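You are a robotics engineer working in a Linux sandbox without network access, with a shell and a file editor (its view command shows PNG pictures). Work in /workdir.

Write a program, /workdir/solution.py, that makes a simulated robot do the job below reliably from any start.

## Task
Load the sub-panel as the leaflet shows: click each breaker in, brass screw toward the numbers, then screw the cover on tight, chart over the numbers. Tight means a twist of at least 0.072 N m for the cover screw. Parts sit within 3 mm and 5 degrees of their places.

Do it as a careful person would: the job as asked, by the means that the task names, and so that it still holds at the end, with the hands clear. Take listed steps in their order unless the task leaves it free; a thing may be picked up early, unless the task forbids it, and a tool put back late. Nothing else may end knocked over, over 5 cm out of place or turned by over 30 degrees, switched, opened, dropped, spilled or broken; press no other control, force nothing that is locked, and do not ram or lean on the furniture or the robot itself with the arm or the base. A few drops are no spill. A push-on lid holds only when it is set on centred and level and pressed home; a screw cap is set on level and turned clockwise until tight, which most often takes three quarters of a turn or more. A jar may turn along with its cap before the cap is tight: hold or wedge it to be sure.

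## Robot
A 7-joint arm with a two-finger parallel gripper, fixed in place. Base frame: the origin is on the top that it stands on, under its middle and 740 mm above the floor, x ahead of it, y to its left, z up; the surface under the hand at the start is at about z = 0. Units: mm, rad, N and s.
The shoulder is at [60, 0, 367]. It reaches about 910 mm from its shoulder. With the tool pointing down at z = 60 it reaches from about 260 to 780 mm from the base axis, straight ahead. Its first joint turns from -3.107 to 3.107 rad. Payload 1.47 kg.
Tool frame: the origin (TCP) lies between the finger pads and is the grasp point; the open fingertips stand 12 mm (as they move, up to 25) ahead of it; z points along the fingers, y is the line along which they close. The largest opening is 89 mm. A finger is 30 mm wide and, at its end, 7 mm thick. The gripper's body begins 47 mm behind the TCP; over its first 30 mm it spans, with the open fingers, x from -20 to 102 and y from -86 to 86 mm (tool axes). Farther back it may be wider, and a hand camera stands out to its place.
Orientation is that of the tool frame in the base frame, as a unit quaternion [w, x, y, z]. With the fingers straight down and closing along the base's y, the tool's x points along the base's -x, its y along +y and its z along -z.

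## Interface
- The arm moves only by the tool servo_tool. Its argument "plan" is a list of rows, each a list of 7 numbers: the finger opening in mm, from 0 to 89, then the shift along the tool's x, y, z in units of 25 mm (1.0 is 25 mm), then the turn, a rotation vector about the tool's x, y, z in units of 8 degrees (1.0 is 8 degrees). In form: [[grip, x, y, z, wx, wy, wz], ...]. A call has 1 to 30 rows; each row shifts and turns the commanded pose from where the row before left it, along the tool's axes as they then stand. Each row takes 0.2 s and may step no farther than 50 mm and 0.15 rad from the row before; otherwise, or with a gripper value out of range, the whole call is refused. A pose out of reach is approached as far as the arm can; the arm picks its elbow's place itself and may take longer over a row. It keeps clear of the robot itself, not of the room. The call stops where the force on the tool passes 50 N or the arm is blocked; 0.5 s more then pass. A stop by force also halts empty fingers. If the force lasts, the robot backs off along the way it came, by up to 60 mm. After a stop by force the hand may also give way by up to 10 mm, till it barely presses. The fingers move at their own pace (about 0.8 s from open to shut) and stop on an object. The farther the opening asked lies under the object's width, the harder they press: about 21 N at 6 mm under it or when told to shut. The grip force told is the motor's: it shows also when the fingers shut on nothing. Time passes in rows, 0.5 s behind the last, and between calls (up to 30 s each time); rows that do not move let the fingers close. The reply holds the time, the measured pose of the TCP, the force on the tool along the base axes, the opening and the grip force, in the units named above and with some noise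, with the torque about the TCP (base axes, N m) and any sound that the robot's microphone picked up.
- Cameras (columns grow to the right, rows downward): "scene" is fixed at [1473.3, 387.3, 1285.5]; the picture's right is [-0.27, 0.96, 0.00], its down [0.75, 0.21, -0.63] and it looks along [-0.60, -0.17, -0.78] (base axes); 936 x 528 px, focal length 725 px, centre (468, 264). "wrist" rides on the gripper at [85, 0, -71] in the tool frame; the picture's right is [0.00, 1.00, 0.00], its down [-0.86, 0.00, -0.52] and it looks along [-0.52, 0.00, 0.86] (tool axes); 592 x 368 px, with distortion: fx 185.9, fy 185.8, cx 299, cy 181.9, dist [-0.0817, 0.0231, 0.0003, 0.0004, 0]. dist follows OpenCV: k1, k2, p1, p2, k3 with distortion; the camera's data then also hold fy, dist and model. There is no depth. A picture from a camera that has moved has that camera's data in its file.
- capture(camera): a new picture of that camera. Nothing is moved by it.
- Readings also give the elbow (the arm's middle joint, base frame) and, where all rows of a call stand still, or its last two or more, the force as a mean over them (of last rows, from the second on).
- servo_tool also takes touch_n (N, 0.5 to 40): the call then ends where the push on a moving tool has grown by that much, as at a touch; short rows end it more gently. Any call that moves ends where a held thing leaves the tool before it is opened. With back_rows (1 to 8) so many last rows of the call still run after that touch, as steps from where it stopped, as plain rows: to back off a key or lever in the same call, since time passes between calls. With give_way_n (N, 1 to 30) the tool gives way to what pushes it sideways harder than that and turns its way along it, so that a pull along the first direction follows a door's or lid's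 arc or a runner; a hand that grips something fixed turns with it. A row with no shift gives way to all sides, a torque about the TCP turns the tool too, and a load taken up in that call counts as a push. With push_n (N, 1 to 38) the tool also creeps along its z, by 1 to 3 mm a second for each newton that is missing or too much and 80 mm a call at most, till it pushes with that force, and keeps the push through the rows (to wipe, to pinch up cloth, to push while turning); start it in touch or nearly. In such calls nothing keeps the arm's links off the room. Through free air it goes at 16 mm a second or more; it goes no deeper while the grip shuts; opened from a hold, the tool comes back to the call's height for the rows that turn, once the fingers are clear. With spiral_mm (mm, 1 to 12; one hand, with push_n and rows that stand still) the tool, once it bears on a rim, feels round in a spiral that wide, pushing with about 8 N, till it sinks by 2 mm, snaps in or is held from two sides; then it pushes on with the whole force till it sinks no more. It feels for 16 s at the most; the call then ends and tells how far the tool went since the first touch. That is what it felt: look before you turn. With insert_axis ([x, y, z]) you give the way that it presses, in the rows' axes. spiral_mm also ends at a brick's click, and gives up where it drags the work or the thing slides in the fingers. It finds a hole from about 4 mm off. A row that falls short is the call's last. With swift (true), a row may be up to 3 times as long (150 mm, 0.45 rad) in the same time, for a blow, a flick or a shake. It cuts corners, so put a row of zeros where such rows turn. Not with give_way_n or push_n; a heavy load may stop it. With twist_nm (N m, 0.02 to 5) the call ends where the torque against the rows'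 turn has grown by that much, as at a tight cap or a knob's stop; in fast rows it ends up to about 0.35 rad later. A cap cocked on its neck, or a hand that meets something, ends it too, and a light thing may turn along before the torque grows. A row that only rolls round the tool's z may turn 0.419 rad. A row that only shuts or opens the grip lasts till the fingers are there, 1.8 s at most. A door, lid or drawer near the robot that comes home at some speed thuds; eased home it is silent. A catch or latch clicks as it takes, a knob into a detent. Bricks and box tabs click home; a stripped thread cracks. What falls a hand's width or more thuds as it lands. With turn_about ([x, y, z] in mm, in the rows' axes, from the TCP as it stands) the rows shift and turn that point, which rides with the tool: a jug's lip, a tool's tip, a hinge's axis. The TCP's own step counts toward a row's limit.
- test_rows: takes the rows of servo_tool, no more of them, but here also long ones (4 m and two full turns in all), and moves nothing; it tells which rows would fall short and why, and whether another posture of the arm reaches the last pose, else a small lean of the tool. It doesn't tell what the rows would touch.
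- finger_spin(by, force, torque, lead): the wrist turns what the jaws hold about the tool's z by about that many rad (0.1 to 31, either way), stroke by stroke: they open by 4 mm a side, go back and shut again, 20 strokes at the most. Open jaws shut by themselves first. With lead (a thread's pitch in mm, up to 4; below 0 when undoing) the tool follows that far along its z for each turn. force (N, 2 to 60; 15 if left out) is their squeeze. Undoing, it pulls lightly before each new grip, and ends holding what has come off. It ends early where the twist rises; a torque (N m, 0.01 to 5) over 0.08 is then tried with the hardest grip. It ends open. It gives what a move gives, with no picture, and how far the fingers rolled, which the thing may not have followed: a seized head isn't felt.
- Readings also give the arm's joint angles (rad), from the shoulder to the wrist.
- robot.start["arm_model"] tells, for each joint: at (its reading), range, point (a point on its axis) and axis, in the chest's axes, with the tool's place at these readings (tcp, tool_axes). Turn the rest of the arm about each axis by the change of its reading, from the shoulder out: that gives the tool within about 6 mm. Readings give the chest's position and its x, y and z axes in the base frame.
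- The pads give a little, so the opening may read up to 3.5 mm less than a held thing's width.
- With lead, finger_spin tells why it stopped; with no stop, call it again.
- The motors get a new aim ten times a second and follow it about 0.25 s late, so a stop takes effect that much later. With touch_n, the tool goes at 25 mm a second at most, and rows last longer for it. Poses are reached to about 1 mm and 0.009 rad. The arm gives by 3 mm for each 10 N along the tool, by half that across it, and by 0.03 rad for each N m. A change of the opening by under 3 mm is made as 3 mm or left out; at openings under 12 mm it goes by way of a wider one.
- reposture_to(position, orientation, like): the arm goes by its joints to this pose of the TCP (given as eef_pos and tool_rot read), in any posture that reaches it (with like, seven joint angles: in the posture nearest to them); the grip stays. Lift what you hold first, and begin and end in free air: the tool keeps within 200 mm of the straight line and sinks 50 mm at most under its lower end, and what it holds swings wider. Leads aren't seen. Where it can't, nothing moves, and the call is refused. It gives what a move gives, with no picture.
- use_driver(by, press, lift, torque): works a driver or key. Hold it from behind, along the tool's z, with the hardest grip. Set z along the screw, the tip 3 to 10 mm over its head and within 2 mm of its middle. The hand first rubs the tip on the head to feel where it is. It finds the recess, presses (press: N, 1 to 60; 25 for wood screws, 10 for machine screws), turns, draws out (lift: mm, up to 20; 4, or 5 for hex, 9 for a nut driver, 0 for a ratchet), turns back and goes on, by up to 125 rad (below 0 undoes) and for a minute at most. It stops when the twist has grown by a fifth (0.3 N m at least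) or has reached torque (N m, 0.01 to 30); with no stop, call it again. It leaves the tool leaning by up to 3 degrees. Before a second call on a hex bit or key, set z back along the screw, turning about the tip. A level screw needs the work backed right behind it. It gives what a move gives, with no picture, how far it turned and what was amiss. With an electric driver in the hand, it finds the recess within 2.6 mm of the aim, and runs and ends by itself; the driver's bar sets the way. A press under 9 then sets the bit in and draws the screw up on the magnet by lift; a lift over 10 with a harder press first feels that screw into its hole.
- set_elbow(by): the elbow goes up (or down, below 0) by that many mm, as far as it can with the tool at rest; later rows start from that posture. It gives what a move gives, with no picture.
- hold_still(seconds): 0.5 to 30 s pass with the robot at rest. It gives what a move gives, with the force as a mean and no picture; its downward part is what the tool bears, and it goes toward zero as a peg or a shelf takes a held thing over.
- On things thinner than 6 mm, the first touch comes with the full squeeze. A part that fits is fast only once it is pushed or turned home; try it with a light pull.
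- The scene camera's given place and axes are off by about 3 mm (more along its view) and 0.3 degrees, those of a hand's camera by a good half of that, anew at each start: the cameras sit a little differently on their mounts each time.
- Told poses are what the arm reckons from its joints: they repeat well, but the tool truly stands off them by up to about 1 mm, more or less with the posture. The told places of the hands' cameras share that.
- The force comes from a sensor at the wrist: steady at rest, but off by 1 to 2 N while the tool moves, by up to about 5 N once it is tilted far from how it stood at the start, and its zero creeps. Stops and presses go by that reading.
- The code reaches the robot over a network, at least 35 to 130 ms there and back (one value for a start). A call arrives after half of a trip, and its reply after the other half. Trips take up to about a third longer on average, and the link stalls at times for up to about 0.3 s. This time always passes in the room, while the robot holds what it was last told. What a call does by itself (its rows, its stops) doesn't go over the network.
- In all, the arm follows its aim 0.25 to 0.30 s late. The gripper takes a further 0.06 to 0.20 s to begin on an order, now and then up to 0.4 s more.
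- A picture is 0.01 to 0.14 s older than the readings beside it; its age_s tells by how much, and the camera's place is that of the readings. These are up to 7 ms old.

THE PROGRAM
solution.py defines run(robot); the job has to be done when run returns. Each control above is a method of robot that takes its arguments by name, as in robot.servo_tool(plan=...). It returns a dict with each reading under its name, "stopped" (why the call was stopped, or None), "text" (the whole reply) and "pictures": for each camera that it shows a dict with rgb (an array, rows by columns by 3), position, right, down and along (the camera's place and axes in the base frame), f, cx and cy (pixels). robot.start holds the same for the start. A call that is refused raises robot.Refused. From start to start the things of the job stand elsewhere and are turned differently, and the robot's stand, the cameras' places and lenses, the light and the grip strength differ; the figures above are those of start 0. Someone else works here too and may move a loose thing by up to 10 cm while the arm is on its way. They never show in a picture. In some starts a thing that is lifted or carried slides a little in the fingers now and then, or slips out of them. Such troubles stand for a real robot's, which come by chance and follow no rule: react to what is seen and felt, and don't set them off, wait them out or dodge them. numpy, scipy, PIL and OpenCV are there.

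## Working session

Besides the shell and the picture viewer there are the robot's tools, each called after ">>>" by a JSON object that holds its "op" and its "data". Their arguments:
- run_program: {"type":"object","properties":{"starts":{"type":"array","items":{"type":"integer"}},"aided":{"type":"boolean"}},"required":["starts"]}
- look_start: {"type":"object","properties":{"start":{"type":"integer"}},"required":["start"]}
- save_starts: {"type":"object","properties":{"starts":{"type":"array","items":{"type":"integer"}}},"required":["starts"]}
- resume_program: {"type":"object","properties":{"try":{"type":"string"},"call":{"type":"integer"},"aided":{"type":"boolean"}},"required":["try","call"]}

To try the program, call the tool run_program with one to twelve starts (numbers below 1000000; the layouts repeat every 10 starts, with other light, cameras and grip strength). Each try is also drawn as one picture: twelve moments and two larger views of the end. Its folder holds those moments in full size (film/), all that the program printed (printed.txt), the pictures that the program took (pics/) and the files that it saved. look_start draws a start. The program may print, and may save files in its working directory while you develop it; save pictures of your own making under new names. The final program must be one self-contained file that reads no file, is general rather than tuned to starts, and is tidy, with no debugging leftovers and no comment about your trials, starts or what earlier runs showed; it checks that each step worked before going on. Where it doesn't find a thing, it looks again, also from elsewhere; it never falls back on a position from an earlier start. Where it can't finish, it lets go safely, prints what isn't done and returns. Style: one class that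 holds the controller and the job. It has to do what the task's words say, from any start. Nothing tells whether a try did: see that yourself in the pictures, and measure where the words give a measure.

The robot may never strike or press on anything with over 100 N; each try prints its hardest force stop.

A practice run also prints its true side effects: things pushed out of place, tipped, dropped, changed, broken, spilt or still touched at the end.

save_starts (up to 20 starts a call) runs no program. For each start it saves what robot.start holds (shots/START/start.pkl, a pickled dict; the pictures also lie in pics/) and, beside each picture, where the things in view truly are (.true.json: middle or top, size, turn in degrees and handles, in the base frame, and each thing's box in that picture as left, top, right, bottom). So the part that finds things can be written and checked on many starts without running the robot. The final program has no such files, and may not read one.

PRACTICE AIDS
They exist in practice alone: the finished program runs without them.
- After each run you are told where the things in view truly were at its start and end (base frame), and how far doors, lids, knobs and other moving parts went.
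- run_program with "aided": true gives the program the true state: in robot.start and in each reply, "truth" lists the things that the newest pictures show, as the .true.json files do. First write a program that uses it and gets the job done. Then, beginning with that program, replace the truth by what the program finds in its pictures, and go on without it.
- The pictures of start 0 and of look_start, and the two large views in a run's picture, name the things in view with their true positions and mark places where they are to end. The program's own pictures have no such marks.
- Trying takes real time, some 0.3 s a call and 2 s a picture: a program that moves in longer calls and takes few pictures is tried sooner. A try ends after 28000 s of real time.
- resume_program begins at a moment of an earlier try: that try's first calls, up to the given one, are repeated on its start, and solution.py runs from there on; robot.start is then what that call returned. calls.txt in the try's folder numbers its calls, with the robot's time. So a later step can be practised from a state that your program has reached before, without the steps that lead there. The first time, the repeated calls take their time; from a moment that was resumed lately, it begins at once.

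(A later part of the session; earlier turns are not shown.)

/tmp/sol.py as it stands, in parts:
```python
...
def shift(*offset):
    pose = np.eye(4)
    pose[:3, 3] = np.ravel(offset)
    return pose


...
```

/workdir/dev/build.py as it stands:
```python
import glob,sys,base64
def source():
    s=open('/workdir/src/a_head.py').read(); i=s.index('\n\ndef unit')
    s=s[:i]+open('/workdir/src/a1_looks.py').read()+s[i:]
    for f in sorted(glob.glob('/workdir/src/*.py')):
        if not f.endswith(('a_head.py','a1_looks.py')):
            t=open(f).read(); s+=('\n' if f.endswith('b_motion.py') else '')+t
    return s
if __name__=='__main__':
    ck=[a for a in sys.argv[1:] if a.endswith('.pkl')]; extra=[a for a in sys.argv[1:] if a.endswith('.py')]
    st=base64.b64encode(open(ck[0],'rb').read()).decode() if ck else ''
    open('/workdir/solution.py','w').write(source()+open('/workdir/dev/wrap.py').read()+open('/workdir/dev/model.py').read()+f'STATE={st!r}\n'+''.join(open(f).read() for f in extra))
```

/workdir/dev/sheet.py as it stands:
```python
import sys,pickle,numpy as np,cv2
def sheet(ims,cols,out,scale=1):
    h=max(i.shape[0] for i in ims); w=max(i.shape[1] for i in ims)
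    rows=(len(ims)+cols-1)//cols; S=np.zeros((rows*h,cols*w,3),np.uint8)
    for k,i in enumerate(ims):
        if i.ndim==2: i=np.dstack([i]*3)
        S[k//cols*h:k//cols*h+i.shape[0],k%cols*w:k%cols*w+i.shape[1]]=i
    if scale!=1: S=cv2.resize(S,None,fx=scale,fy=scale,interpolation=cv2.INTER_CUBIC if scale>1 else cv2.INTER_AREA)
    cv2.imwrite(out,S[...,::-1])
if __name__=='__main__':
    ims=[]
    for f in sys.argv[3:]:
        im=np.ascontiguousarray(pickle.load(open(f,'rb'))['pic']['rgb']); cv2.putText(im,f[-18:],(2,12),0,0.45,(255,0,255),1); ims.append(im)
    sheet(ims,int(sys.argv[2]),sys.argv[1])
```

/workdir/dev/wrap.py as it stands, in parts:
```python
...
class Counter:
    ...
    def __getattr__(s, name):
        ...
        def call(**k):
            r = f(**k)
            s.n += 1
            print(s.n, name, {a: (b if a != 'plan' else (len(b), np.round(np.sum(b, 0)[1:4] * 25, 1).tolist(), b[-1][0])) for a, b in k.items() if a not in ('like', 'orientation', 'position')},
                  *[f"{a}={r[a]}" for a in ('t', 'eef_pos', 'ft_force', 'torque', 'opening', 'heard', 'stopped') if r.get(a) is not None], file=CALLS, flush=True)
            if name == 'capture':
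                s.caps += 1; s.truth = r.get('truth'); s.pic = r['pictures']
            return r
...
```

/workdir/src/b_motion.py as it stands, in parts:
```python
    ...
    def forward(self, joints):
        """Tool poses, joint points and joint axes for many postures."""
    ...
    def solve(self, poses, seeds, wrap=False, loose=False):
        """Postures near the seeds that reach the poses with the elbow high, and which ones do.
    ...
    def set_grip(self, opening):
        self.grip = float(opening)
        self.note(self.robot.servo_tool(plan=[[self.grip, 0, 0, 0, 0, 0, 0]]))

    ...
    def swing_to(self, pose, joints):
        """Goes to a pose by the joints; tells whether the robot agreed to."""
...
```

```bash
cd /workdir/src; cat h_screws.py e_handle.py z_run.py
```

```text
    # ------------------------------------------------------------------------------------ screws

    def hole(self, side):
        """The mouth of the cover's hole on that side, as near as can be over that of its lug."""
        return (carry(self.cover.pose, [0, LUG * side, 0]) + carry(self.panel.pose, [0, LUG * side, RIM + 2])) / 2

    def see_screw(self, place, radius=25):
        """Looks closely at a place; gives the screw that lies there, or None."""
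        views = []
        for side, least in ((80, 0.72), (-80, 0.81)):
            views.append(self.look(place, 150, bearing(place - BASE) + side * DEG))
            score, pose = self.match(views, SCREW_PATTERN, place, radius, 0.5, masks=self.open_masks(views))[0]
            self.log("screw", score, pose[:2, 3], bearing(pose[:3, 0]) / DEG)
            if score < least:
                return None
            place, radius = pose[:3, 3], 18
        return SimpleNamespace(pose=pose @ SCREW_REST, boxes=SCREW)

    def find_screw(self):
        """Finds a screw among the specks on the table; where there is none, looks the table over."""
        self.set_grip(89)
        for stations, height in (([], 0), (LOW_STATIONS, 220), (MORE_STATIONS + NEAR_STATIONS, 290)):
            if stations:
                views = self.overview(stations, height)
                found = self.match(views, SPECK_PATTERN, (380, 0), 480, 2, 8, 22, self.open_masks(views))
                self.log("specks", np.array([[score, *pose[:2, 3]] for score, pose in found]).ravel())
                self.specks = [pose[:3, 3] for score, pose in found if score > 0.68 and self.inland(pose[:3, 3]) > 5]
            while self.specks:
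                try:
                    screw = self.see_screw(self.specks.pop(0))
                except Unreachable:
                    continue
                if screw:
                    return screw
        raise Setback("no screw is in sight")

    def free_screw(self, screw):
        """Lays a screw where it can be taken from above; gives the place."""
        joints, costs = self.pick_costs(screw, SCREW_GRIPS)
        if not np.isfinite(costs.min()):
            raise Setback("no way to take the screw")
        grip, joints = SCREW_GRIPS[costs.argmin()], joints[costs.argmin()]
        moves = np.array(list(product(range(-200, 201, 20), range(-200, 201, 20), [0])))
        places = np.array([shift(move) @ screw.pose for move in moves])
        places[:, 2, 3] = SCREW_REST[2, 3]
        around = np.array(list(product(range(-30, 31, 6), range(-24, 25, 6), [0])))
        far = np.linalg.norm(moves, axis=1)
        bare = self.bare_table(self.look(screw.pose[:3, 3], 300), screw)(carry(places, around)).all(axis=1)
        bare &= self.distance(places[:, :3, 3]) > 60
        costs = far[bare] / 100 + sum(
            self.grip_costs(places[bare] @ hold.pose, hold.opening, [], None, 8, near)[1]
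            for hold, near in ((grip, joints), (SCREW_GRIPS[0], None))) if bare.any() else far + np.inf
        if not np.isfinite(costs.min()):
            raise Setback("no place to lay the screw down")
        place = places[bare][costs.argmin()]
        self.log("free screw", grip.width, grip.pose[:3, 2], place[:3, 3])
        self.take(screw, grip, joints, feel=True)
        self.travel(shift(25 * Z) @ place @ inverse(screw.in_hand))
        self.set_down(place)
        return place[:3, 3]

    def upright_poses(self, point, length, count=36, lean=0.0):
        """Tool poses that hold the held thing tip down on a point, turned all ways about it."""
        tip = turn(Y * np.pi / 2) @ shift(-length * X) @ inverse(self.held.in_hand)
        tip = turn(unit(np.cross(Z, tip[:3, 2])) * lean) @ tip
        return np.array([flat(point, heading) @ tip for heading in np.arange(count) * 2 * np.pi / count])

    def drop_in(self, side):
        """Feels with the held screw for the hole on that side, and lets it drop in."""
        leans = np.array([0, 6, 12]) * DEG
        poses = np.vstack([self.upright_poses(self.hole(side), 16, 72, lean) for lean in leans])
        room = np.min([self.hand_room(shift(x, y, 0) @ poses, 22) for x, y in product((-3, 3), repeat=2)], axis=0)
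        costs = 12 * np.repeat(leans, 72) + 8 / np.maximum(room, 1e-3) + self.postures(poses)[1] / 2
        costs[(room < 2) | (self.hand_room(shift(-8 * Z) @ poses, 22) < 0.3)] = np.inf
        tool = poses[self.travel_best(shift(25 * Z) @ poses, costs + self.jitter(len(poses)))]
        self.log("insert", tool[:3, 2], self.joints, self.opening)
        for offset in PROBES:
            if not self.holding():
                raise Setback("the screw has slipped")
            self.settle(shift(1.1 * offset + 3.5 * Z) @ tool, within=0.3, step=10)
            self.move(shift(-12.5 * Z) @ self.aim, step=1, touch=2)
            self.log("probe", (self.pose - tool)[:3, 3], self.opening)
            if tool[2, 3] - self.pose[2, 3] > 5.5:
                self.release(0)
                return self.move(shift(30 * Z) @ self.aim, step=10)
            self.move(shift((tool[2, 3] + 3.5 - self.aim[2, 3]) * Z) @ self.aim)
        raise Setback("the screw did not find its hole")

    def over_hole(self, side):
        """Takes the empty hand over a hole, fingers down; gives the pose with their tips on it."""
        poses = np.array([downward(self.hole(side) + 25 * Z, heading) for heading in np.arange(12) * 30 * DEG])
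        return poses[self.travel_best(shift(30 * Z) @ poses, self.jitter(len(poses)))]

    def head_height(self, tool):
        """Feels with the shut fingers how far a screw's head stands over the cover."""
        self.move(shift(20 * Z) @ tool)
        self.set_grip(0)
        self.move(shift(14 * Z) @ tool)
        self.move(shift(-2 * Z) @ tool, step=1, touch=2)
        height = self.pose[2, 3] - tool[2, 3] + 25 - fingertip(0)
        self.move(shift(20 * Z) @ tool)
        self.log("head", height)
        return height

    def start_screw(self, side):
        """Finds a screw and stands it in the hole on that side."""
        for count in range(6):
            if (count or self.tries) and self.head_height(self.over_hole(side)) > 2.5:
                return
            screw = self.find_screw()
            self.specks.insert(0, screw.pose[:3, 3] * [1, 1, 0])
            joints, costs = self.pick_costs(screw, SCREW_GRIPS[:1])
            if np.isfinite(costs[0]):
                self.take(screw, SCREW_GRIPS[0], joints[0], feel=True)
                self.specks.pop(0)
                self.drop_in(side)
            else:
                self.specks[0] = self.free_screw(screw) * [1, 1, 0]
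        raise Setback("no screw stays in the hole")

    def run_down(self, side):
        """Spins the screw in that hole down with the fingers, till its head bears on the cover."""
        stalled = False
        for _ in range(8):
            tool = self.over_hole(side)
            height = self.head_height(tool)
            if height < 2.5:
                raise Setback("the screw is not in its hole")
            if height < 4.9 and stalled:
                return
            self.set_grip(22)
            self.settle(shift((height - 3.3) * Z) @ tool, step=5)
            self.set_grip(0)
            self.log("grip", self.opening, self.reply["ft_force"])
            self.press(3)
            reply = self.note(self.robot.finger_spin(by=float(min((height - 3) / 0.8 * 2 * np.pi, 31)),
                                                     force=15, torque=0.055, lead=0.8))
            self.log("spin", reply.get("fingers rolled"), reply.get("strokes"), reply["stopped"], (self.pose - tool)[:3, 3])
            stalled = reply["stopped"] or height < 4.5
            self.aim, self.grip = self.pose.copy(), 22.0
            self.move(shift(20 * Z) @ self.aim)
        raise Setback("the screw does not go down")

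    # ---------------------------------------------------------------------------------- handling

    def grip_costs(self, poses, opening, without, load=None, least=2.0, near=None):
        """Postures and costs for coming to the tool poses along the fingers with that opening."""
        room = np.min([self.hand_room(poses @ shift(-back * Z), opening, without, None if back else load)
                       for back in (0, 22, RUN_UP)], axis=0)
        joints, costs = np.zeros((len(poses), 7)), np.full(len(poses), np.inf)
        free = (room > least) & (carry(poses, hand_balls(opening - 13)[:18, :3])[..., 2].min(axis=1) > 2.5)
        for pose in self.shunned:
            free &= np.abs(inverse(pose) @ poses - np.eye(4))[:, :3].max(axis=1) @ [50, 50, 50, 1] > 30
        if free.any():
            joints[free], strain = self.postures(poses[free], near)
            before, reached = self.solve(poses[free] @ shift(-RUN_UP * Z), joints[free])
            reached &= (np.abs(before - joints[free]).max(axis=1) < 0.7) & (self.arm_room(before) > 12)
            reached &= self.solve(shift(35 * Z) @ poses[free], joints[free])[1]
            strain += 2 * ~self.solve(shift(150 * Z) @ poses[free] @ shift(-RUN_UP * Z), before)[1]
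            joints[free] = before
            costs[free] = np.where(reached, strain + 8 / (room[free] + 2), np.inf)
        return joints, costs

    def pick_costs(self, thing, grips):
        """Postures and costs for taking a thing with each of the grips."""
        joints, costs = np.zeros((len(grips), 7)), np.zeros(len(grips))
        for opening in {grip.opening for grip in grips}:
            some = [k for k, grip in enumerate(grips) if grip.opening == opening]
            poses = np.array([thing.pose @ grips[k].pose for k in some])
            joints[some], costs[some] = self.grip_costs(poses, opening, [thing])
        return joints, costs + [grip.cost for grip in grips] + self.jitter(len(grips))

    def take(self, thing, grip, joints, slack=0.0, feel=False):
        """Comes to a thing along the fingers and shuts them on it.

        The fingers may touch down too early by slack; with feel, they go down till they do.
        """
        pose = thing.pose @ grip.pose
        self.set_grip(grip.opening)
        self.shunned.append(pose)
        self.travel(pose @ shift(-RUN_UP * Z), joints)
        for aside in (0, 1.3, -1.3)[:3 if slack else 1]:
            goal = pose @ shift(aside * Y)
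            if slack:
                self.move(goal @ shift(-18 * Z), step=12, touch=5)
                self.settle(goal @ shift(-18 * Z))
            if not self.move(goal, step=2 if slack else 12, touch=3 if slack else 5):
                self.settle(goal, within=0.8)
                break
            self.log("met", (inverse(goal) @ self.pose)[:3, 3])
            if np.linalg.norm(self.pose[:3, 3] - goal[:3, 3]) < slack:
                break
        else:
            raise Setback("the fingers met something")
        thing.pose = goal @ inverse(grip.pose)
        if feel and self.move(shift(-6 * Z) @ self.aim, step=0.8, touch=2):
            thing.pose = shift((self.pose[2, 3] - pose[2, 3] + 2.5) * Z) @ thing.pose
            self.log("felt", self.pose[2, 3] - pose[2, 3] + 2.5)
        self.set_grip(0)
        if abs(self.opening - grip.width + 0.3) > min(3, grip.width / 6):
            self.log("width", self.opening)
            self.set_grip(grip.opening)
            raise Setback("the fingers shut on the wrong width")
        self.shunned.pop()
        thing.grip, thing.origin, self.held = grip, thing.pose, thing
        self.keep(inverse(self.pose) @ thing.pose)

    def keep(self, pose):
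        """Notes how the held thing sits in the tool frame."""
        self.held.in_hand = pose
        self.load = box_balls(self.held.boxes, 12.5, pose)

    def holding(self):
        return self.held is not None and abs(self.opening - self.held.grip.width + 0.3) < min(4, self.held.grip.width / 5)

    def release(self, back=RUN_UP):
        """Opens the fingers and draws them back."""
        thing = self.held
        thing.pose = self.pose @ thing.in_hand
        self.set_grip(thing.grip.opening)
        self.held, self.load = None, np.zeros((0, 4))
        self.draw_back(back)

    def set_down(self, pose, above=25.0, early=10.0):
        """Lowers the held thing onto what lies under the pose, which it may meet so early, and lets go."""
        tool = pose @ inverse(self.held.in_hand)
        self.move(shift(above * Z) @ tool, step=15)
        if not self.move(shift(10 * Z) @ tool, step=10, touch=4):
            self.move(shift(-5 * Z) @ tool, step=1.5, touch=2.5)
        self.log("down", self.pose[2, 3] - tool[2, 3])
        if self.pose[2, 3] - tool[2, 3] > early:
            raise Setback("something lies in the way")
        self.release()

    def put_back(self):
        """Takes the held thing back to where it came from."""
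        self.travel(shift(25 * Z) @ self.held.origin @ inverse(self.held.in_hand))
        self.set_down(self.held.origin)

    def inland(self, points):
        """How far points lie within the table's edges."""
        return (TABLE[1:4:2] - np.abs(carry(inverse(self.table.pose), points)[..., :2])).min(axis=-1)

    def bare_table(self, view, thing):
        """A test of which table points the view shows bare, or covered by that thing alone."""
        line = np.arange(-400, 401, 4.0)
        origin = carry(thing.pose, [0, 0, 0]) * [1, 1, 0]
        ground = origin + np.dstack([*np.meshgrid(line, line), np.zeros((len(line),) * 2)])
        pixels = self.project(view, ground)
        wood = sample(view.hues["wood"] * view.free, pixels) > 0.6
        own = hidden(self.eye(view), ground.reshape(-1, 3) - Z, thing.pose,
                     np.add(thing.boxes, [-9, 9] * 3)).reshape(wood.shape)
        bare = np.uint8(wood & (sample(view.hues["speck"], pixels) < 0.25))
        near = bare * (cv2.dilate(np.uint8(own), np.ones((15, 15))) > 0)
        if near.any():
            bare |= own & (cv2.fillConvexPoly(0 * bare, cv2.convexHull(cv2.findNonZero(near)), 1) > 0)
        return lambda points: sample(np.float32(bare), (points - origin)[..., :2] / 4 + 100) > 0.99

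    # ----------------------------------------------------------------------------------- the job

    def log(self, *items):
        print(f"{self.reply['t']:.0f}", *(np.round(item, 2) if isinstance(item, (float, list, np.ndarray))
                                          else item for item in items))

    def make_room(self):
        """Shifts the hand, step by step, to where it and the arm have room."""
        ways = unit([way for way in product((-1, 0, 1), (-1, 0, 1), (0, 1)) if any(way)])
        for _ in range(10):
            poses = np.array([self.aim] + [shift(12 * way) @ self.aim for way in ways])
            joints, reached = self.solve(poses, np.tile(self.joints, (len(poses), 1)))
            room = np.minimum(self.hand_room(poses, self.grip), self.arm_room(joints)) - 100 * ~reached
            if room[0] > 25 or not room.argmax() or self.move(poses[room.argmax()], touch=8):
                return

    def recover(self):
        """After a setback: takes back or lowers what the hand still holds, and draws the hand clear."""
        self.aim = self.pose.copy()
        self.rest()
        if self.holding() and self.tries % 3 < 2:
            with suppress(Setback):
                self.put_back()
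        if self.held and self.opening > 2:
            self.move(shift(-self.pose[2, 3] * Z) @ self.aim, step=4, touch=4)
            self.release(0)
        if self.held:
            self.held.pose = self.pose @ self.held.in_hand
        self.held, self.load = None, np.zeros((0, 4))
        if self.pose[2, 3] < 130 and self.hand_room(self.pose, self.grip) < 25:
            self.draw_back(touch=8)
        self.make_room()

    def attempt(self, step, *arguments):
        """Carries a step out; where it fails, looks at things afresh and tries again."""
        self.shunned = []
        for self.tries in range(8):
            try:
                if self.tries:
                    self.recover()
                    if step != self.survey:
                        self.look_again()
                return step(*arguments)
            except (Setback, self.robot.Refused) as setback:
                trouble = setback
                self.log("SETBACK", setback)
        raise Setback(trouble)

    def withdraw(self):
        """Lets go of whatever is held and takes the hand up, clear of everything."""
        self.tries = 0
        for step in (self.recover, lambda: self.overview(NEAR_STATIONS[1:2])):
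            try:
                step()
            except (Setback, self.robot.Refused) as setback:
                print(f"While withdrawing the hand: {setback}.")

    def work(self):
        """Does the job step by step, and tells what is left undone if a step cannot be done."""
        sides = {"upper": 1, "lower": -1}
        steps = [("find the things", self.survey)]
        steps += [(f"click breaker {number} in", self.load_slot, number) for number in range(1, len(ORDER) + 1)]
        steps += [("lay the cover on", self.cover_panel), ("make sure of the breakers", self.press_home)]
        steps += [(f"{verb} the {name} screw", step, side) for (verb, step), (name, side) in product(
            (("start", self.start_screw), ("run down", self.run_down), ("tighten", self.tighten)), sides.items())]
        steps += [("put the driver back", self.return_driver), ("make sure of the breakers", self.press_home)]
        for count, (_, *step) in enumerate(steps):
            if count < self.checkpoint(count): continue
            try:
                self.attempt(*step)
            except Setback as setback:
                print(f"Stopped, as {setback}. Not done: {'; '.join(name for name, *_ in steps[count:])}.")
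                break
        else:
            print("The sub-panel is loaded and its cover is screwed on tight.")
        self.withdraw()


def run(robot):
    SubPanelJob(robot).work()
```

```bash
cd /workdir/dev; python3 - <<'E'
s=open('wrap.py').read()
s=s.replace("""if r.get(a) is not None], file=CALLS""","""if r.get(a) is not None], 'q', np.round(r.get('joint angles', [0]), 2), *(['like', np.round(k['like'], 2), 'to', np.round(k['position'])] if 'like' in k else []), file=CALLS""")
open('wrap.py','w').write(s)
E
cat > /tmp/x.py <<'E'
def experiment(j):
    print(j.robot.start['joint angles'], j.robot.start['eef_pos'], j.robot.start['tool_rot'], j.robot.start.get('stopped'), j.robot.start.get('elbow'))
E
python3 build.py ../runs/036_start78/ck_825.pkl /tmp/x.py
```

```text
(no output)
```

>>> {"op": "resume_program", "data": {"try": "036_start78", "call": 844, "aided": true}}

```text
start 78: the program ran to its end; ended at 1289 s after 0 calls; force stops 0; side effects: subpanel screw0 is still touched; picture: runs/037_start78/film.png
truly, at the start (base frame, mm): grey sub-panel middle [614.0, 119.0, 33.0], turned -44.0 degrees; sub-panel cover middle [817.0, 369.0, 28.0], turned -69.0 degrees; twenty amp breaker middle [360.0, -431.0, 12.0], turned 105.0 degrees; ground fault breaker middle [576.0, -258.0, 12.0], turned -72.0 degrees; ground fault breaker middle [343.0, -240.0, 12.0], turned -86.0 degrees; fifteen amp breaker middle [292.0, -51.0, 37.0], turned 24.0 degrees; twenty amp breaker middle [447.0, -358.0, 12.0], turned 43.0 degrees; fifteen amp breaker middle [511.0, -253.0, 12.0], turned 107.0 degrees; ground fault breaker middle [248.0, -330.0, 12.0], turned -123.0 degrees; fifteen amp breaker middle [425.0, -138.0, 12.0], turned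 16.0 degrees; twenty amp breaker middle [568.0, -82.0, 12.0], turned -42.0 degrees; fifteen amp breaker middle [474.0, 6.0, 12.0], turned 76.0 degrees; cover screw middle [345.0, 104.0, 4.0], turned -150.0 degrees; cover screw middle [532.0, -163.0, 3.0], turned 178.0 degrees; leaflet middle [291.0, 239.0, 133.0], turned 49.0 degrees
truly, at the end (base frame, mm): grey sub-panel middle [646.0, 160.0, 33.0], turned -37.0 degrees; sub-panel cover middle [625.0, 280.0, 93.0], turned 0.0 degrees; twenty amp breaker middle [642.0, 194.0, 66.0], turned -40.0 degrees; ground fault breaker middle [675.0, 135.0, 58.0], turned -37.0 degrees; ground fault breaker middle [566.0, 220.0, 55.0], turned -35.0 degrees; fifteen amp breaker middle [624.0, 212.0, 66.0], turned -40.0 degrees; twenty amp breaker middle [536.0, 239.0, 54.0], turned -37.0 degrees; fifteen amp breaker middle [696.0, 121.0, 58.0], turned -36.0 degrees; ground fault breaker middle [596.0, 226.0, 68.0], turned -35.0 degrees; fifteen amp breaker middle [738.0, 92.0, 54.0], turned -36.0 degrees; twenty amp breaker middle [717.0, 107.0, 58.0], turned -36.0 degrees; fifteen amp breaker middle [657.0, 152.0, 58.0], turned -37.0 degrees; cover screw middle [551.0, 52.0, 103.0], turned -132.0 degrees; cover screw middle [559.0, -139.0, 3.0], turned -132.0 degrees; cross screwdriver middle [700.0, -100.0, 15.0], turned 41.0 degrees; leaflet middle [278.0, 251.0, 133.0], turned 50.0 degrees
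[-1.876, 1.96, 0.892, 2.384, -1.241, 0.096, -1.107] [537.6, 39.1, 122.9] [-0.245, 0.705, 0.293, 0.597] None [21.2, -258.8, 225.1]
filled 10 calls 825
```

>>> {"op": "resume_program", "data": {"try": "036_start78", "call": 843, "aided": true}}

```text
start 78: the program ran to its end; ended at 1286 s after 0 calls; force stops 0; side effects: subpanel screw0 is still touched; picture: runs/038_start78/film.png
truly, at the start (base frame, mm): grey sub-panel middle [614.0, 119.0, 33.0], turned -44.0 degrees; sub-panel cover middle [817.0, 369.0, 28.0], turned -69.0 degrees; twenty amp breaker middle [360.0, -431.0, 12.0], turned 105.0 degrees; ground fault breaker middle [576.0, -258.0, 12.0], turned -72.0 degrees; ground fault breaker middle [343.0, -240.0, 12.0], turned -86.0 degrees; fifteen amp breaker middle [292.0, -51.0, 37.0], turned 24.0 degrees; twenty amp breaker middle [447.0, -358.0, 12.0], turned 43.0 degrees; fifteen amp breaker middle [511.0, -253.0, 12.0], turned 107.0 degrees; ground fault breaker middle [248.0, -330.0, 12.0], turned -123.0 degrees; fifteen amp breaker middle [425.0, -138.0, 12.0], turned 16.0 degrees; twenty amp breaker middle [568.0, -82.0, 12.0], turned -42.0 degrees; fifteen amp breaker middle [474.0, 6.0, 12.0], turned 76.0 degrees; cover screw middle [345.0, 104.0, 4.0], turned -150.0 degrees; cover screw middle [532.0, -163.0, 3.0], turned 178.0 degrees; leaflet middle [291.0, 239.0, 133.0], turned 49.0 degrees
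truly, at the end (base frame, mm): grey sub-panel middle [642.0, 155.0, 33.0], turned -35.0 degrees; sub-panel cover middle [626.0, 276.0, 92.0], turned 1.0 degrees; twenty amp breaker middle [637.0, 188.0, 66.0], turned -37.0 degrees; ground fault breaker middle [673.0, 130.0, 58.0], turned -35.0 degrees; ground fault breaker middle [562.0, 214.0, 57.0], turned -32.0 degrees; fifteen amp breaker middle [618.0, 206.0, 65.0], turned -37.0 degrees; twenty amp breaker middle [530.0, 229.0, 53.0], turned -34.0 degrees; fifteen amp breaker middle [693.0, 117.0, 58.0], turned -35.0 degrees; ground fault breaker middle [592.0, 221.0, 68.0], turned -32.0 degrees; fifteen amp breaker middle [736.0, 89.0, 54.0], turned -34.0 degrees; twenty amp breaker middle [715.0, 103.0, 58.0], turned -34.0 degrees; fifteen amp breaker middle [653.0, 146.0, 58.0], turned -35.0 degrees; cover screw middle [509.0, 62.0, 82.0], turned -135.0 degrees; cover screw middle [559.0, -139.0, 3.0], turned -132.0 degrees; cross screwdriver middle [700.0, -100.0, 15.0], turned 41.0 degrees; leaflet middle [282.0, 243.0, 133.0], turned 51.0 degrees
[-0.354, 0.916, -0.044, 2.449, -1.045, -1.234, -0.223] [500.3, 53.9, 106.8] [-0.182, 0.791, 0.318, 0.489] None [307.2, -93.8, 504.1]
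filled 10 calls 825
```

```bash
cd /workdir/runs; grep -H "no hop" 03[56]_start*/log.txt | cut -c1-130 | awk 'NR<=70'; cd ../dev; cat model.py | cut -c1-900; cat off.py
```

```text
035_start61/log.txt:338 t550 no hop 0 24 45 [ 0.04 -0.   -0.04 -0.    0.01  0.01 -0.01]
035_start62/log.txt:170 t263 no hop 0 12 79 [ 0.17  0.01 -0.13 -0.   -0.01 -0.    0.06]
035_start62/log.txt:725 t1098 no hop 30 37 38 [-0.    0.    0.    0.    0.01 -0.01 -0.01]
035_start68/log.txt:90 t164 no hop 0 23 33 [ 0.13  0.   -0.12 -0.    0.02  0.06  0.  ]
035_start68/log.txt:773 t1278 no hop 30 37 38 [-0.   -0.    0.   -0.   -0.    0.01  0.  ]
036_start70/log.txt:319 t524 no hop 0 24 46 [ 0.02  0.   -0.02 -0.01  0.01 -0.01 -0.01]
036_start71/log.txt:232 t366 no hop 0 29 37 [ 0.02  0.   -0.02  0.   -0.   -0.   -0.  ]
036_start71/log.txt:339 t531 no hop 0 24 45 [ 0.01 -0.   -0.01 -0.    0.01  0.   -0.01]
036_start72/log.txt:172 t265 no hop 0 12 79 [ 0.17  0.01 -0.13 -0.01 -0.02 -0.01  0.07]
036_start72/log.txt:247 t380 no hop 9 18 39 [ 0.   -0.   -0.   -0.    0.01  0.   -0.  ]
036_start74/log.txt:145 t238 no hop 19 38 71 [-0.01  0.01  0.01 -0.02  0.06 -0.   -0.06]
036_start77/log.txt:255 t441 no hop 7 13 31 [ 0.05 -0.   -0.05  0.01  0.04 -0.02 -0.02]
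036_start78/log.txt:443 t702 no hop 7 13 31 [-0.02  0.    0.02 -0.   -0.02  0.01  0.02]
036_start78/log.txt:444 t704 no hop 13 None 31 [-1.07  0.06  1.14  0.35  1.05  0.71 -1.34]
036_start78/log.txt:445 t705 no hop 17 None 31 [-1.16  0.17  1.23  0.36  1.1   0.89 -1.42]
036_start78/log.txt:446 t707 no hop 21 None 31 [-1.1   0.23  1.13  0.32  0.98  0.86 -1.32]
036_start78/log.txt:447 t708 no hop 25 None 31 [-1.04  0.28  1.    0.26  0.78  0.78 -1.17]
036_start78/log.txt:448 t710 no hop 29 None 31 [-0.99  0.33  0.87  0.2   0.54  0.67 -1.02]
036_start78/log.txt:459 t721 no hop 0 None 48 [-1.31  0.56  1.28  0.21  0.72  0.78 -1.01]
036_start78/log.txt:460 t722 no hop 4 None 48 [-1.1   0.33  1.17  0.17  0.64  0.48 -0.86]
036_start78/log.txt:461 t724 no hop 8 None 48 [-0.87  0.17  0.98  0.12  0.62  0.27 -0.75]
036_start78/log.txt:462 t725 no hop 12 None 48 [-0.64  0.08  0.78  0.09  0.61  0.14 -0.67]
036_start79/log.txt:166 t292 no hop 26 33 51 [ 0.09 -0.   -0.09  0.   -0.01  0.    0.01]
036_start79/log.txt:167 t295 no hop 33 39 51 [-0.53  0.02  0.52 -0.02  0.07 -0.09 -0.1 ]
036_start79/log.txt:648 t1044 no hop 0 27 35 [-0.03  0.    0.03 -0.   -0.    0.    0.  ]
MODEL={'arm_model': {'at': [-0.95155, -0.21293, 0.09303, 2.40489, 0.02409, 0.94946, 2.26736], 'range': [[-3.05433, 3.05433], [-2.02458, 2.05949], [-3.05433, 3.05433], [-0.05236, 3.15905], [-3.05433, 3.05433], [-1.65806, 3.10669], [-3.05433, 3.05433]], 'point': [[60.0, 0.0, 0.0], [60.0, 0.0, 0.0], [24.1, 50.4, 286.4], [57.7, 11.6, 297.5], [266.6, -235.4, 160.9], [266.6, -235.4, 160.9], [315.3, -293.7, 63.9]], 'axis': [[0.0, 0.0, 1.0], [0.8143, 0.5805, 0.0], [-0.1227, 0.1721, 0.9774], [0.758, 0.6519, -0.0196], [0.5213, -0.6236, -0.5826], [0.7672, 0.6414, 0.0], [-0.0003, 0.0003, -1.0]], 'slides': [False, False, False, False,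 False, False, False], 'tcp': [315.3, -293.6, -85.9], 'tool_axes': [[-1.0, 0.0003, 0.0003], [0.0003, 1.0, 0.0003], [-0.0003, 0.0003, -1.0]]}, 'chest position': [-0.1, -0.0, 367.0], 'chest axes': [[1.0, 0.0002, 0.0], [-0.0002, 1.0, 0.0], [0.0, 0.0, 1.0]]}
import sys,pickle,glob,time,os
sys.path.insert(0,'/workdir/dev')
from build import source
open('/tmp/sol.py','w').write(source()); sys.path.insert(0,'/tmp')
from sol import *
from sheet import sheet
np.set_printoptions(precision=2,suppress=True,linewidth=200)
def job(s):
    st=pickle.load(open(f'/workdir/shots/{s%20}/start.pkl','rb'))
    return SubPanelJob(SimpleNamespace(start=st))
def view(j,f):
    d=pickle.load(open(f,'rb')); j.pose=d['pose']; j.opening=d['opening']; j.joints=d['q']; return j.develop(d['pic'])
def views(j,s,pat): return [view(j,f) for f in sorted(glob.glob(f'/workdir/runs/018_start{s}/{pat}.pkl'))]
def truth(s,n): return [t for t in pickle.load(open(f'/workdir/runs/018_start{s}/truth.pkl','rb')) if n in t['name']]
def yaw(p): return bearing(p[:3,0])/DEG
def wrap(a): return (a+180)%360-180
def show(v,sc=1):
    im=(np.clip(v.rgb*0.8,0,1)**0.8*255).astype(np.uint8)
    return cv2.resize(im,None,fx=sc,fy=sc,interpolation=cv2.INTER_CUBIC)
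def draw(j,v,th,parts,sc=2,im=None):
    im=show(v,sc) if im is None else im
    l,f,n,w=j.edges(v,th.pose,parts,j.obstacles([th])+[(th.pose,th.boxes)],2.5)
    p=j.project(v,carry(th.pose,l))
    for a,b,c in zip(p,f,w):
        ok=np.linalg.norm(a-b)<1 and c>.5
        cv2.circle(im,tuple(np.int32((a+.5)*sc*8-4)),8,(0,255,0) if ok else (255,0,255),-1,shift=3)
    return im
def load(f):
    d=pickle.load(open(f,'rb')); j=job(0); vars(j).update(d['state']); d['pic']['rgb']=cv2.imdecode(d['pic']['rgb'],1); j.reply={'t':0}; j.truth=d['truth']
    return j,j.develop(d['pic'])
def state(f):
    j=job(0); vars(j).update(pickle.load(open(f,'rb'))[1]); j.reply={'t':0}; return j
```

```bash
cd /workdir/dev; cat > /tmp/x.py <<'E'
def experiment(j):
    np.set_printoptions(precision=2, suppress=True)
    def go(q, tag):
        q = np.array(q, float); pose = j.forward(q[None])[0][0]; before = j.joints
        try: ok = j.swing_to(pose, q)
        except Setback as e: ok = str(e)
        print(tag, ok, 'like', q, 'off', np.abs(j.joints - q).max().round(2), 'got' , j.joints if np.abs(j.joints - q).max() > 0.15 else '', pose[:3, 3].round())
    go([-0.9, 0.0, 0, 2.0, 0, 0.3, 1.0], 'up')
    base = np.array([-0.354, 0.4, -0.044, 2.3, -1.045, -1.0, -0.223])
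    go(base, 'base')
    for q6 in (-0.2, 1.4, -1.7, 2.8):
        for q5 in (-1.3, -1.42, -1.48, -1.52, -1.555):
            q = base.copy(); q[6] = q6; q[5] = -1.1
            if np.abs(j.joints - q).max() > 0.5: go(q, ' pre')
            q[5] = q5; go(q, 'test')
E
python3 build.py /tmp/x.py
```

```text
(no output)
```

>>> {"op": "run_program", "data": {"starts": [78], "aided": true}}

```text
start 78: the program ran to its end; ended at 38 s after 25 calls; force stops 0; side effects: none; picture: runs/039_start78/film.png
truly, at the start (base frame, mm): grey sub-panel middle [614.0, 119.0, 33.0], turned -44.0 degrees; sub-panel cover middle [817.0, 369.0, 28.0], turned -69.0 degrees; twenty amp breaker middle [360.0, -431.0, 12.0], turned 105.0 degrees; ground fault breaker middle [576.0, -258.0, 12.0], turned -72.0 degrees; ground fault breaker middle [343.0, -240.0, 12.0], turned -86.0 degrees; fifteen amp breaker middle [292.0, -51.0, 37.0], turned 24.0 degrees; twenty amp breaker middle [447.0, -358.0, 12.0], turned 43.0 degrees; fifteen amp breaker middle [511.0, -253.0, 12.0], turned 107.0 degrees; ground fault breaker middle [248.0, -330.0, 12.0], turned -123.0 degrees; fifteen amp breaker middle [425.0, -138.0, 12.0], turned 16.0 degrees; twenty amp breaker middle [568.0, -82.0, 12.0], turned -42.0 degrees; fifteen amp breaker middle [474.0, 6.0, 12.0], turned 76.0 degrees; cover screw middle [345.0, 104.0, 4.0], turned -150.0 degrees; cover screw middle [532.0, -163.0, 3.0], turned 178.0 degrees; leaflet middle [291.0, 239.0, 133.0], turned 49.0 degrees
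truly, at the end (base frame, mm): grey sub-panel middle [614.0, 119.0, 33.0], turned -44.0 degrees; sub-panel cover middle [817.0, 369.0, 28.0], turned -69.0 degrees; twenty amp breaker middle [360.0, -431.0, 12.0], turned 105.0 degrees; ground fault breaker middle [576.0, -258.0, 12.0], turned -72.0 degrees; ground fault breaker middle [343.0, -240.0, 12.0], turned -86.0 degrees; fifteen amp breaker middle [292.0, -51.0, 37.0], turned 24.0 degrees; twenty amp breaker middle [447.0, -358.0, 12.0], turned 43.0 degrees; fifteen amp breaker middle [511.0, -253.0, 12.0], turned 107.0 degrees; ground fault breaker middle [248.0, -330.0, 12.0], turned -123.0 degrees; fifteen amp breaker middle [425.0, -138.0, 12.0], turned 16.0 degrees; twenty amp breaker middle [568.0, -82.0, 12.0], turned -42.0 degrees; fifteen amp breaker middle [474.0, 6.0, 12.0], turned 76.0 degrees; cover screw middle [532.0, -163.0, 3.0], turned 178.0 degrees
up True like [-0.9  0.   0.   2.   0.   0.3  1. ] off 0.26 got [-0.64  0.   -0.26  2.   -0.01  0.29  1.01] [ 453. -494.  480.]
base True like [-0.35  0.4  -0.04  2.3  -1.04 -1.   -0.22] off 0.03 got  [624.  -2. 327.]
test True like [-0.35  0.4  -0.04  2.3  -1.04 -1.3  -0.2 ] off 0.02 got  [601.  17. 398.]
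test True like [-0.35  0.4  -0.04  2.3  -1.04 -1.42 -0.2 ] off 0.04 got  [587.  21. 425.]
test True like [-0.35  0.4  -0.04  2.3  -1.04 -1.48 -0.2 ] off 0.05 got  [579.  22. 439.]
test True like [-0.35  0.4  -0.04  2.3  -1.04 -1.52 -0.2 ] off 0.01 got  [574.  22. 447.]
test True like [-0.35  0.4  -0.04  2.3  -1.04 -1.55 -0.2 ] off 0.01 got  [568.  23. 455.]
 pre True like [-0.35  0.4  -0.04  2.3  -1.04 -1.1   1.4 ] off 0.03 got  [618.   6. 351.]
test True like [-0.35  0.4  -0.04  2.3  -1.04 -1.3   1.4 ] off 0.02 got  [601.  17. 398.]
test True like [-0.35  0.4  -0.04  2.3  -1.04 -1.42  1.4 ] off 0.04 got  [587.  21. 425.]
test True like [-0.35  0.4  -0.04  2.3  -1.04 -1.48  1.4 ] off 0.05 got  [579.  22. 439.]
test True like [-0.35  0.4  -0.04  2.3  -1.04 -1.52  1.4 ] off 0.05 got  [574.  22. 447.]
test True like [-0.35  0.4  -0.04  2.3  -1.04 -1.55  1.4 ] off 0.02 got  [568.  23. 455.]
 pre True like [-0.35  0.4  -0.04  2.3  -1.04 -1.1  -1.7 ] off 0.05 got  [618.   6. 351.]
test True like [-0.35  0.4  -0.04  2.3  -1.04 -1.3  -1.7 ] off 0.02 got  [601.  17. 398.]
test True like [-0.35  0.4  -0.04  2.3  -1.04 -1.42 -1.7 ] off 0.0 got  [587.  21. 425.]
test True like [-0.35  0.4  -0.04  2.3  -1.04 -1.48 -1.7 ] off 0.01 got  [579.  22. 439.]
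test True like [-0.35  0.4  -0.04  2.3  -1.04 -1.52 -1.7 ] off 0.01 got  [574.  22. 447.]
test True like [-0.35  0.4  -0.04  2.3  -1.04 -1.55 -1.7 ] off 0.02 got  [568.  22. 455.]
 pre True like [-0.35  0.4  -0.04  2.3  -1.04 -1.1   2.8 ] off 0.05 got  [618.   6. 351.]
test True like [-0.35  0.4  -0.04  2.3  -1.04 -1.3   2.8 ] off 0.03 got  [601.  17. 398.]
test True like [-0.35  0.4  -0.04  2.3  -1.04 -1.42  2.8 ] off 0.05 got  [587.  21. 425.]
test True like [-0.35  0.4  -0.04  2.3  -1.04 -1.48  2.8 ] off 0.06 got  [579.  22. 439.]
test True like [-0.35  0.4  -0.04  2.3  -1.04 -1.52  2.8 ] off 0.02 got  [574.  22. 447.]
test True like [-0.35  0.4  -0.04  2.3  -1.04 -1.55  2.8 ] off 0.03 got  [568.  22. 455.]
filled 0 calls 25
```

```bash
cd /workdir/dev; cat > /tmp/x.py <<'E'
def experiment(j):
    np.set_printoptions(precision=2, suppress=True)
    def go(q, tag, pose=None, quiet=False):
        q = np.array(q, float); pose = j.forward(q[None])[0][0] if pose is None else pose; before = j.joints
        try: ok = j.swing_to(pose, q)
        except Setback as e: ok = str(e)
        off = np.abs(j.joints - q).max()
        if not quiet or off > 0.15: print(tag, ok, 'like', q, 'off', off.round(2), 'got' , j.joints if off > 0.15 else '', pose[:3, 3].round())
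    j.set_grip(8)
    go([-0.354, 0.4, -0.044, 2.3, -1.045, -1.0, -0.223], 'base')
    a = np.array([-0.354, 0.916, -0.044, 2.449, -1.045, -1.234, -0.223])
    goal = shift(537.6, 39.1, 122.9); goal[:3, :3] = Rotation.from_quat(np.roll([-0.245, 0.705, 0.293, 0.597], -1)).as_matrix()
    for k in range(14):
        go(a, ' from', quiet=True)
        g = shift(j.random.normal(size=3) * (k > 1)) @ goal
        q = j.solve(g[None], a[None])[0][0]
        rows = j.rows(j.pose, g, 40, 0.13)
        if k < 1: print(j.robot.test_rows(plan=rows)['text'][:400])
        go(q, 'test', g)
        if np.abs(j.joints - q).max() > 0.5: go([-0.354, 0.4, -0.044, 2.3, -1.045, -1.0, -0.223], 'base', quiet=True)
E
python3 build.py /tmp/x.py
```

```text
(no output)
```

>>> {"op": "run_program", "data": {"starts": [78], "aided": true}}

```text
start 78: the program ran to its end; ended at 101 s after 45 calls; force stops 4, the hardest at 64 N; side effects: none; picture: runs/040_start78/film.png
truly, at the start (base frame, mm): grey sub-panel middle [614.0, 119.0, 33.0], turned -44.0 degrees; sub-panel cover middle [817.0, 369.0, 28.0], turned -69.0 degrees; twenty amp breaker middle [360.0, -431.0, 12.0], turned 105.0 degrees; ground fault breaker middle [576.0, -258.0, 12.0], turned -72.0 degrees; ground fault breaker middle [343.0, -240.0, 12.0], turned -86.0 degrees; fifteen amp breaker middle [292.0, -51.0, 37.0], turned 24.0 degrees; twenty amp breaker middle [447.0, -358.0, 12.0], turned 43.0 degrees; fifteen amp breaker middle [511.0, -253.0, 12.0], turned 107.0 degrees; ground fault breaker middle [248.0, -330.0, 12.0], turned -123.0 degrees; fifteen amp breaker middle [425.0, -138.0, 12.0], turned 16.0 degrees; twenty amp breaker middle [568.0, -82.0, 12.0], turned -42.0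 degrees; fifteen amp breaker middle [474.0, 6.0, 12.0], turned 76.0 degrees; cover screw middle [345.0, 104.0, 4.0], turned -150.0 degrees; cover screw middle [532.0, -163.0, 3.0], turned 178.0 degrees; leaflet middle [291.0, 239.0, 133.0], turned 49.0 degrees
truly, at the end (base frame, mm): grey sub-panel middle [658.0, 152.0, 33.0], turned -50.0 degrees; sub-panel cover middle [817.0, 369.0, 28.0], turned -68.0 degrees; twenty amp breaker middle [360.0, -431.0, 12.0], turned 105.0 degrees; ground fault breaker middle [576.0, -258.0, 12.0], turned -72.0 degrees; ground fault breaker middle [343.0, -240.0, 12.0], turned -86.0 degrees; fifteen amp breaker middle [342.0, -11.0, 12.0], turned 36.0 degrees; twenty amp breaker middle [447.0, -358.0, 12.0], turned 43.0 degrees; fifteen amp breaker middle [511.0, -253.0, 12.0], turned 107.0 degrees; ground fault breaker middle [248.0, -330.0, 12.0], turned -123.0 degrees; fifteen amp breaker middle [425.0, -138.0, 12.0], turned 16.0 degrees; twenty amp breaker middle [568.0, -82.0, 12.0], turned -42.0 degrees; fifteen amp breaker middle [474.0, 6.0, 12.0], turned 76.0 degrees; cover screw middle [532.0, -163.0, 3.0], turned 178.0 degrees; cross screwdriver middle [700.0, -100.0, 15.0], turned 41.0 degrees
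-0.35  0.92 -0.04  2.45 -1.04 -1.23 -0.22] off 1.2 got [-1.31  1.22  0.89  2.23 -0.85 -0.04 -0.85] [500.  55. 107.]
test True like [-0.44  1.15  0.01  2.13 -1.2  -1.45 -0.14] off 1.49 got [-1.84  1.91  0.9   2.4  -1.12  0.04 -1.19] [538.  39. 123.]
test True like [-0.44  1.15  0.01  2.13 -1.2  -1.45 -0.13] off 1.53 got [-1.87  1.96  0.89  2.38 -1.24  0.09 -1.11] [539.  40. 122.]
test True like [-0.45  1.15  0.01  2.13 -1.21 -1.45 -0.14] off 1.56 got [-1.89  1.96  0.89  2.39 -1.26  0.11 -1.09] [536.  38. 123.]
test True like [-0.45  1.15  0.01  2.14 -1.21 -1.45 -0.14] off 1.55 got [-1.89  1.96  0.89  2.39 -1.25  0.1  -1.11] [535.  39. 122.]
test True like [-0.44  1.15  0.01  2.13 -1.21 -1.45 -0.14] off 1.53 got [-1.87  1.95  0.89  2.39 -1.23  0.09 -1.11] [537.  39. 123.]
test True like [-0.44  1.15  0.01  2.13 -1.2  -1.45 -0.14] off 1.54 got [-1.87  1.96  0.89  2.38 -1.25  0.1  -1.09] [538.  40. 123.]
test True like [-0.44  1.15  0.01  2.13 -1.21 -1.44 -0.13] off 1.55 got [-1.88  1.97  0.9   2.38 -1.23  0.1  -1.11] [539.  38. 123.]
test the arm was stopped: the arm was blocked; the commanded pose is now the measured one like [-0.44  1.15  0.01  2.13 -1.2  -1.45 -0.13] off 0.53 got [-0.94  1.4   0.41  2.35 -1.37 -0.92 -0.52] [539.  39. 122.]
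test True like [-0.44  1.15  0.01  2.13 -1.21 -1.45 -0.14] off 1.55 got [-1.88  1.96  0.89  2.39 -1.25  0.1  -1.1 ] [537.  39. 123.]
base the arm was stopped: the force on the tool passed its limit at 58 N (the readings are from after the stop); the commanded pose is now the measured one like [-0.35  0.4  -0.04  2.3  -1.04 -1.   -0.22] off 1.0 got [-1.15  1.16  0.96  2.37 -0.32 -0.19 -1.08] [624.  -2. 327.]
 from the arm was stopped: the force on the tool passed its limit at 52 N (the readings are from after the stop); the commanded pose is now the measured one like [-0.35  0.92 -0.04  2.45 -1.04 -1.23 -0.22] off 0.92 got [-1.06  1.1   0.87  2.4  -0.44 -0.34 -0.94] [500.  55. 107.]
test True like [-0.44  1.15  0.01  2.13 -1.21 -1.45 -0.14] off 1.5 got [-1.85  1.92  0.9   2.4  -1.12  0.05 -1.2 ] [537.  39. 123.]
test True like [-0.44  1.15  0.01  2.13 -1.2  -1.45 -0.13] off 1.54 got [-1.87  1.96  0.9   2.38 -1.22  0.1  -1.12] [538.  39. 123.]
test True like [-0.44  1.14  0.01  2.13 -1.2  -1.45 -0.14] off 1.54 got [-1.87  1.95  0.89  2.39 -1.24  0.09 -1.1 ] [537.  39. 124.]
test True like [-0.44  1.14  0.01  2.13 -1.21 -1.44 -0.13] off 1.54 got [-1.87  1.95  0.9   2.38 -1.22  0.1  -1.12] [539.  38. 124.]
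filled 0 calls 45
```

```bash
cd /workdir/runs/040_start78; head -12 printed.txt | cut -c1-500; head -12 trace.txt | cut -c1-420
```

```text
base True like [-0.35  0.4  -0.04  2.3  -1.04 -1.   -0.22] off 0.0 got  [624.  -2. 327.]
every row is in reach
test True like [-0.44  1.15  0.01  2.13 -1.2  -1.45 -0.14] off 1.55 got [-1.88  1.96  0.9   2.38 -1.24  0.1  -1.11] [538.  39. 123.]
base the arm was stopped: the force on the tool passed its limit at 50 N (the readings are from after the stop); the commanded pose is now the measured one like [-0.35  0.4  -0.04  2.3  -1.04 -1.   -0.22] off 1.15 got [-1.37  1.29  0.98  2.17 -0.82  0.15 -0.94] [624.  -2. 327.]
 from the arm was stopped: the force on the tool passed its limit at 64 N (the readings are from after the stop); the commanded pose is now the measured one like [-0.35  0.92 -0.04  2.45 -1.04 -1.23 -0.22] off 1.2 got [-1.31  1.22  0.89  2.23 -0.85 -0.04 -0.85] [500.  55. 107.]
test True like [-0.44  1.15  0.01  2.13 -1.2  -1.45 -0.14] off 1.49 got [-1.84  1.91  0.9   2.4  -1.12  0.04 -1.19] [538.  39. 123.]
test True like [-0.44  1.15  0.01  2.13 -1.2  -1.45 -0.13] off 1.53 got [-1.87  1.96  0.89  2.38 -1.24  0.09 -1.11] [539.  40. 122.]
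test True like [-0.45  1.15  0.01  2.13 -1.21 -1.45 -0.14] off 1.56 got [-1.89  1.96  0.89  2.39 -1.26  0.11 -1.09] [536.  38. 123.]
test True like [-0.45  1.15  0.01  2.14 -1.21 -1.45 -0.14] off 1.55 got [-1.89  1.96  0.89  2.39 -1.25  0.1  -1.11] [535.  39. 122.]
test True like [-0.44  1.15  0.01  2.13 -1.21 -1.45 -0.14] off 1.53 got [-1.87  1.95  0.89  2.39 -1.23  0.09 -1.11] [537.  39. 123.]
test True like [-0.44  1.15  0.01  2.13 -1.2  -1.45 -0.14] off 1.54 got [-1.87  1.96  0.89  2.38 -1.25  0.1  -1.09] [538.  40. 123.]
test True like [-0.44  1.15  0.01  2.13 -1.21 -1.44 -0.13] off 1.55 got [-1.88  1.97  0.9   2.38 -1.23  0.1  -1.11] [539.  38. 123.]
1 servo_tool {'plan': (1, [0.0, 0.0, 0.0], 8.0)} t=1.6 eef_pos=[442.8, 134.0, 298.4] ft_force=[-0.1, 0.0, -0.1] torque=[0.0, -0.02, 0.0] opening=6.9 q [ 1.65 -0.53 -1.18  2.29 -0.54  1.13 -2.37]
2 reposture_to {} t=4.8 eef_pos=[623.6, -3.0, 326.6] ft_force=[-0.1, 0.2, -0.1] torque=[0.01, -0.04, -0.07] opening=6.9 q [-0.35  0.4  -0.05  2.3  -1.05 -1.   -0.22] like [-0.35  0.4  -0.04  2.3  -1.04 -1.   -0.22] to [624.  -2. 327.]
3 reposture_to {} t=6.2 eef_pos=[499.9, 54.6, 106.4] ft_force=[-0.3, 0.0, -0.2] torque=[0.03, -0.06, -0.06] opening=6.9 q [-0.37  0.92 -0.02  2.45 -1.04 -1.23 -0.24] like [-0.35  0.92 -0.04  2.45 -1.04 -1.23 -0.22] to [500.  55. 107.]
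4 test_rows {'plan': (3, [20.9, 37.4, 9.9], 8.0)} q [0]
5 reposture_to {} t=8.9 eef_pos=[537.3, 39.3, 123.5] ft_force=[-0.1, 0.1, -0.3] torque=[0.05, -0.07, -0.06] opening=6.9 q [-1.88  1.96  0.9   2.38 -1.24  0.1  -1.11] like [-0.44  1.15  0.01  2.13 -1.2  -1.45 -0.14] to [538.  39. 123.]
6 reposture_to {} t=10.8 eef_pos=[590.1, -16.3, 76.3] ft_force=[0.0, 0.0, -0.1] torque=[0.02, -0.02, -0.02] opening=6.9 stopped=the force on the tool passed its limit at 50 N (the readings are from after the stop); the commanded pose is now the measured one q [-1.37  1.29  0.98  2.17 -0.82  0.15 -0.94] like [-0.35  0.4  -0.04  2.3  -1.04 -1.   -0.22] to [624.  -2. 327.]
7 reposture_to {} t=12.0 eef_pos=[585.1, -12.8, 74.3] ft_force=[-0.6, 0.2, 0.0] torque=[-0.01, -0.05, -0.05] opening=7.2 stopped=the force on the tool passed its limit at 64 N (the readings are from after the stop); the commanded pose is now the measured one q [-1.31  1.22  0.89  2.23 -0.85 -0.04 -0.85] like [-0.35  0.92 -0.04  2.45 -1.04 -1.23 -0.22] to [500.  55. 107.]
8 reposture_to {} t=13.8 eef_pos=[537.6, 39.2, 122.8] ft_force=[-0.2, -0.3, -0.4] torque=[0.07, -0.07, -0.03] opening=6.9 q [-1.84  1.91  0.9   2.4  -1.12  0.04 -1.18] like [-0.44  1.15  0.01  2.13 -1.2  -1.45 -0.14] to [538.  39. 123.]
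9 reposture_to {} t=16.6 eef_pos=[624.4, -2.2, 327.2] ft_force=[-0.4, 0.2, 0.0] torque=[0.01, -0.05, -0.08] opening=6.9 q [-0.36  0.4  -0.04  2.3  -1.04 -1.   -0.22] like [-0.35  0.4  -0.04  2.3  -1.04 -1.   -0.22] to [624.  -2. 327.]
10 reposture_to {} t=18.0 eef_pos=[499.7, 54.9, 106.4] ft_force=[-0.3, 0.1, -0.6] torque=[0.05, -0.07, -0.05] opening=6.9 q [-0.38  0.92 -0.02  2.45 -1.04 -1.23 -0.24] like [-0.35  0.92 -0.04  2.45 -1.04 -1.23 -0.22] to [500.  55. 107.]
11 reposture_to {} t=20.8 eef_pos=[538.9, 39.6, 121.9] ft_force=[-0.1, -0.4, -0.1] torque=[0.04, -0.04, -0.01] opening=6.9 q [-1.87  1.96  0.89  2.38 -1.24  0.09 -1.11] like [-0.44  1.15  0.01  2.13 -1.2  -1.45 -0.13] to [539.  40. 122.]
12 reposture_to {} t=23.8 eef_pos=[624.0, -1.7, 327.2] ft_force=[0.0, -0.1, -0.1] torque=[0.03, -0.04, -0.03] opening=6.9 q [-0.36  0.39 -0.04  2.3  -1.04 -0.99 -0.22] like [-0.35  0.4  -0.04  2.3  -1.04 -1.   -0.22] to [624.  -2. 327.]
```

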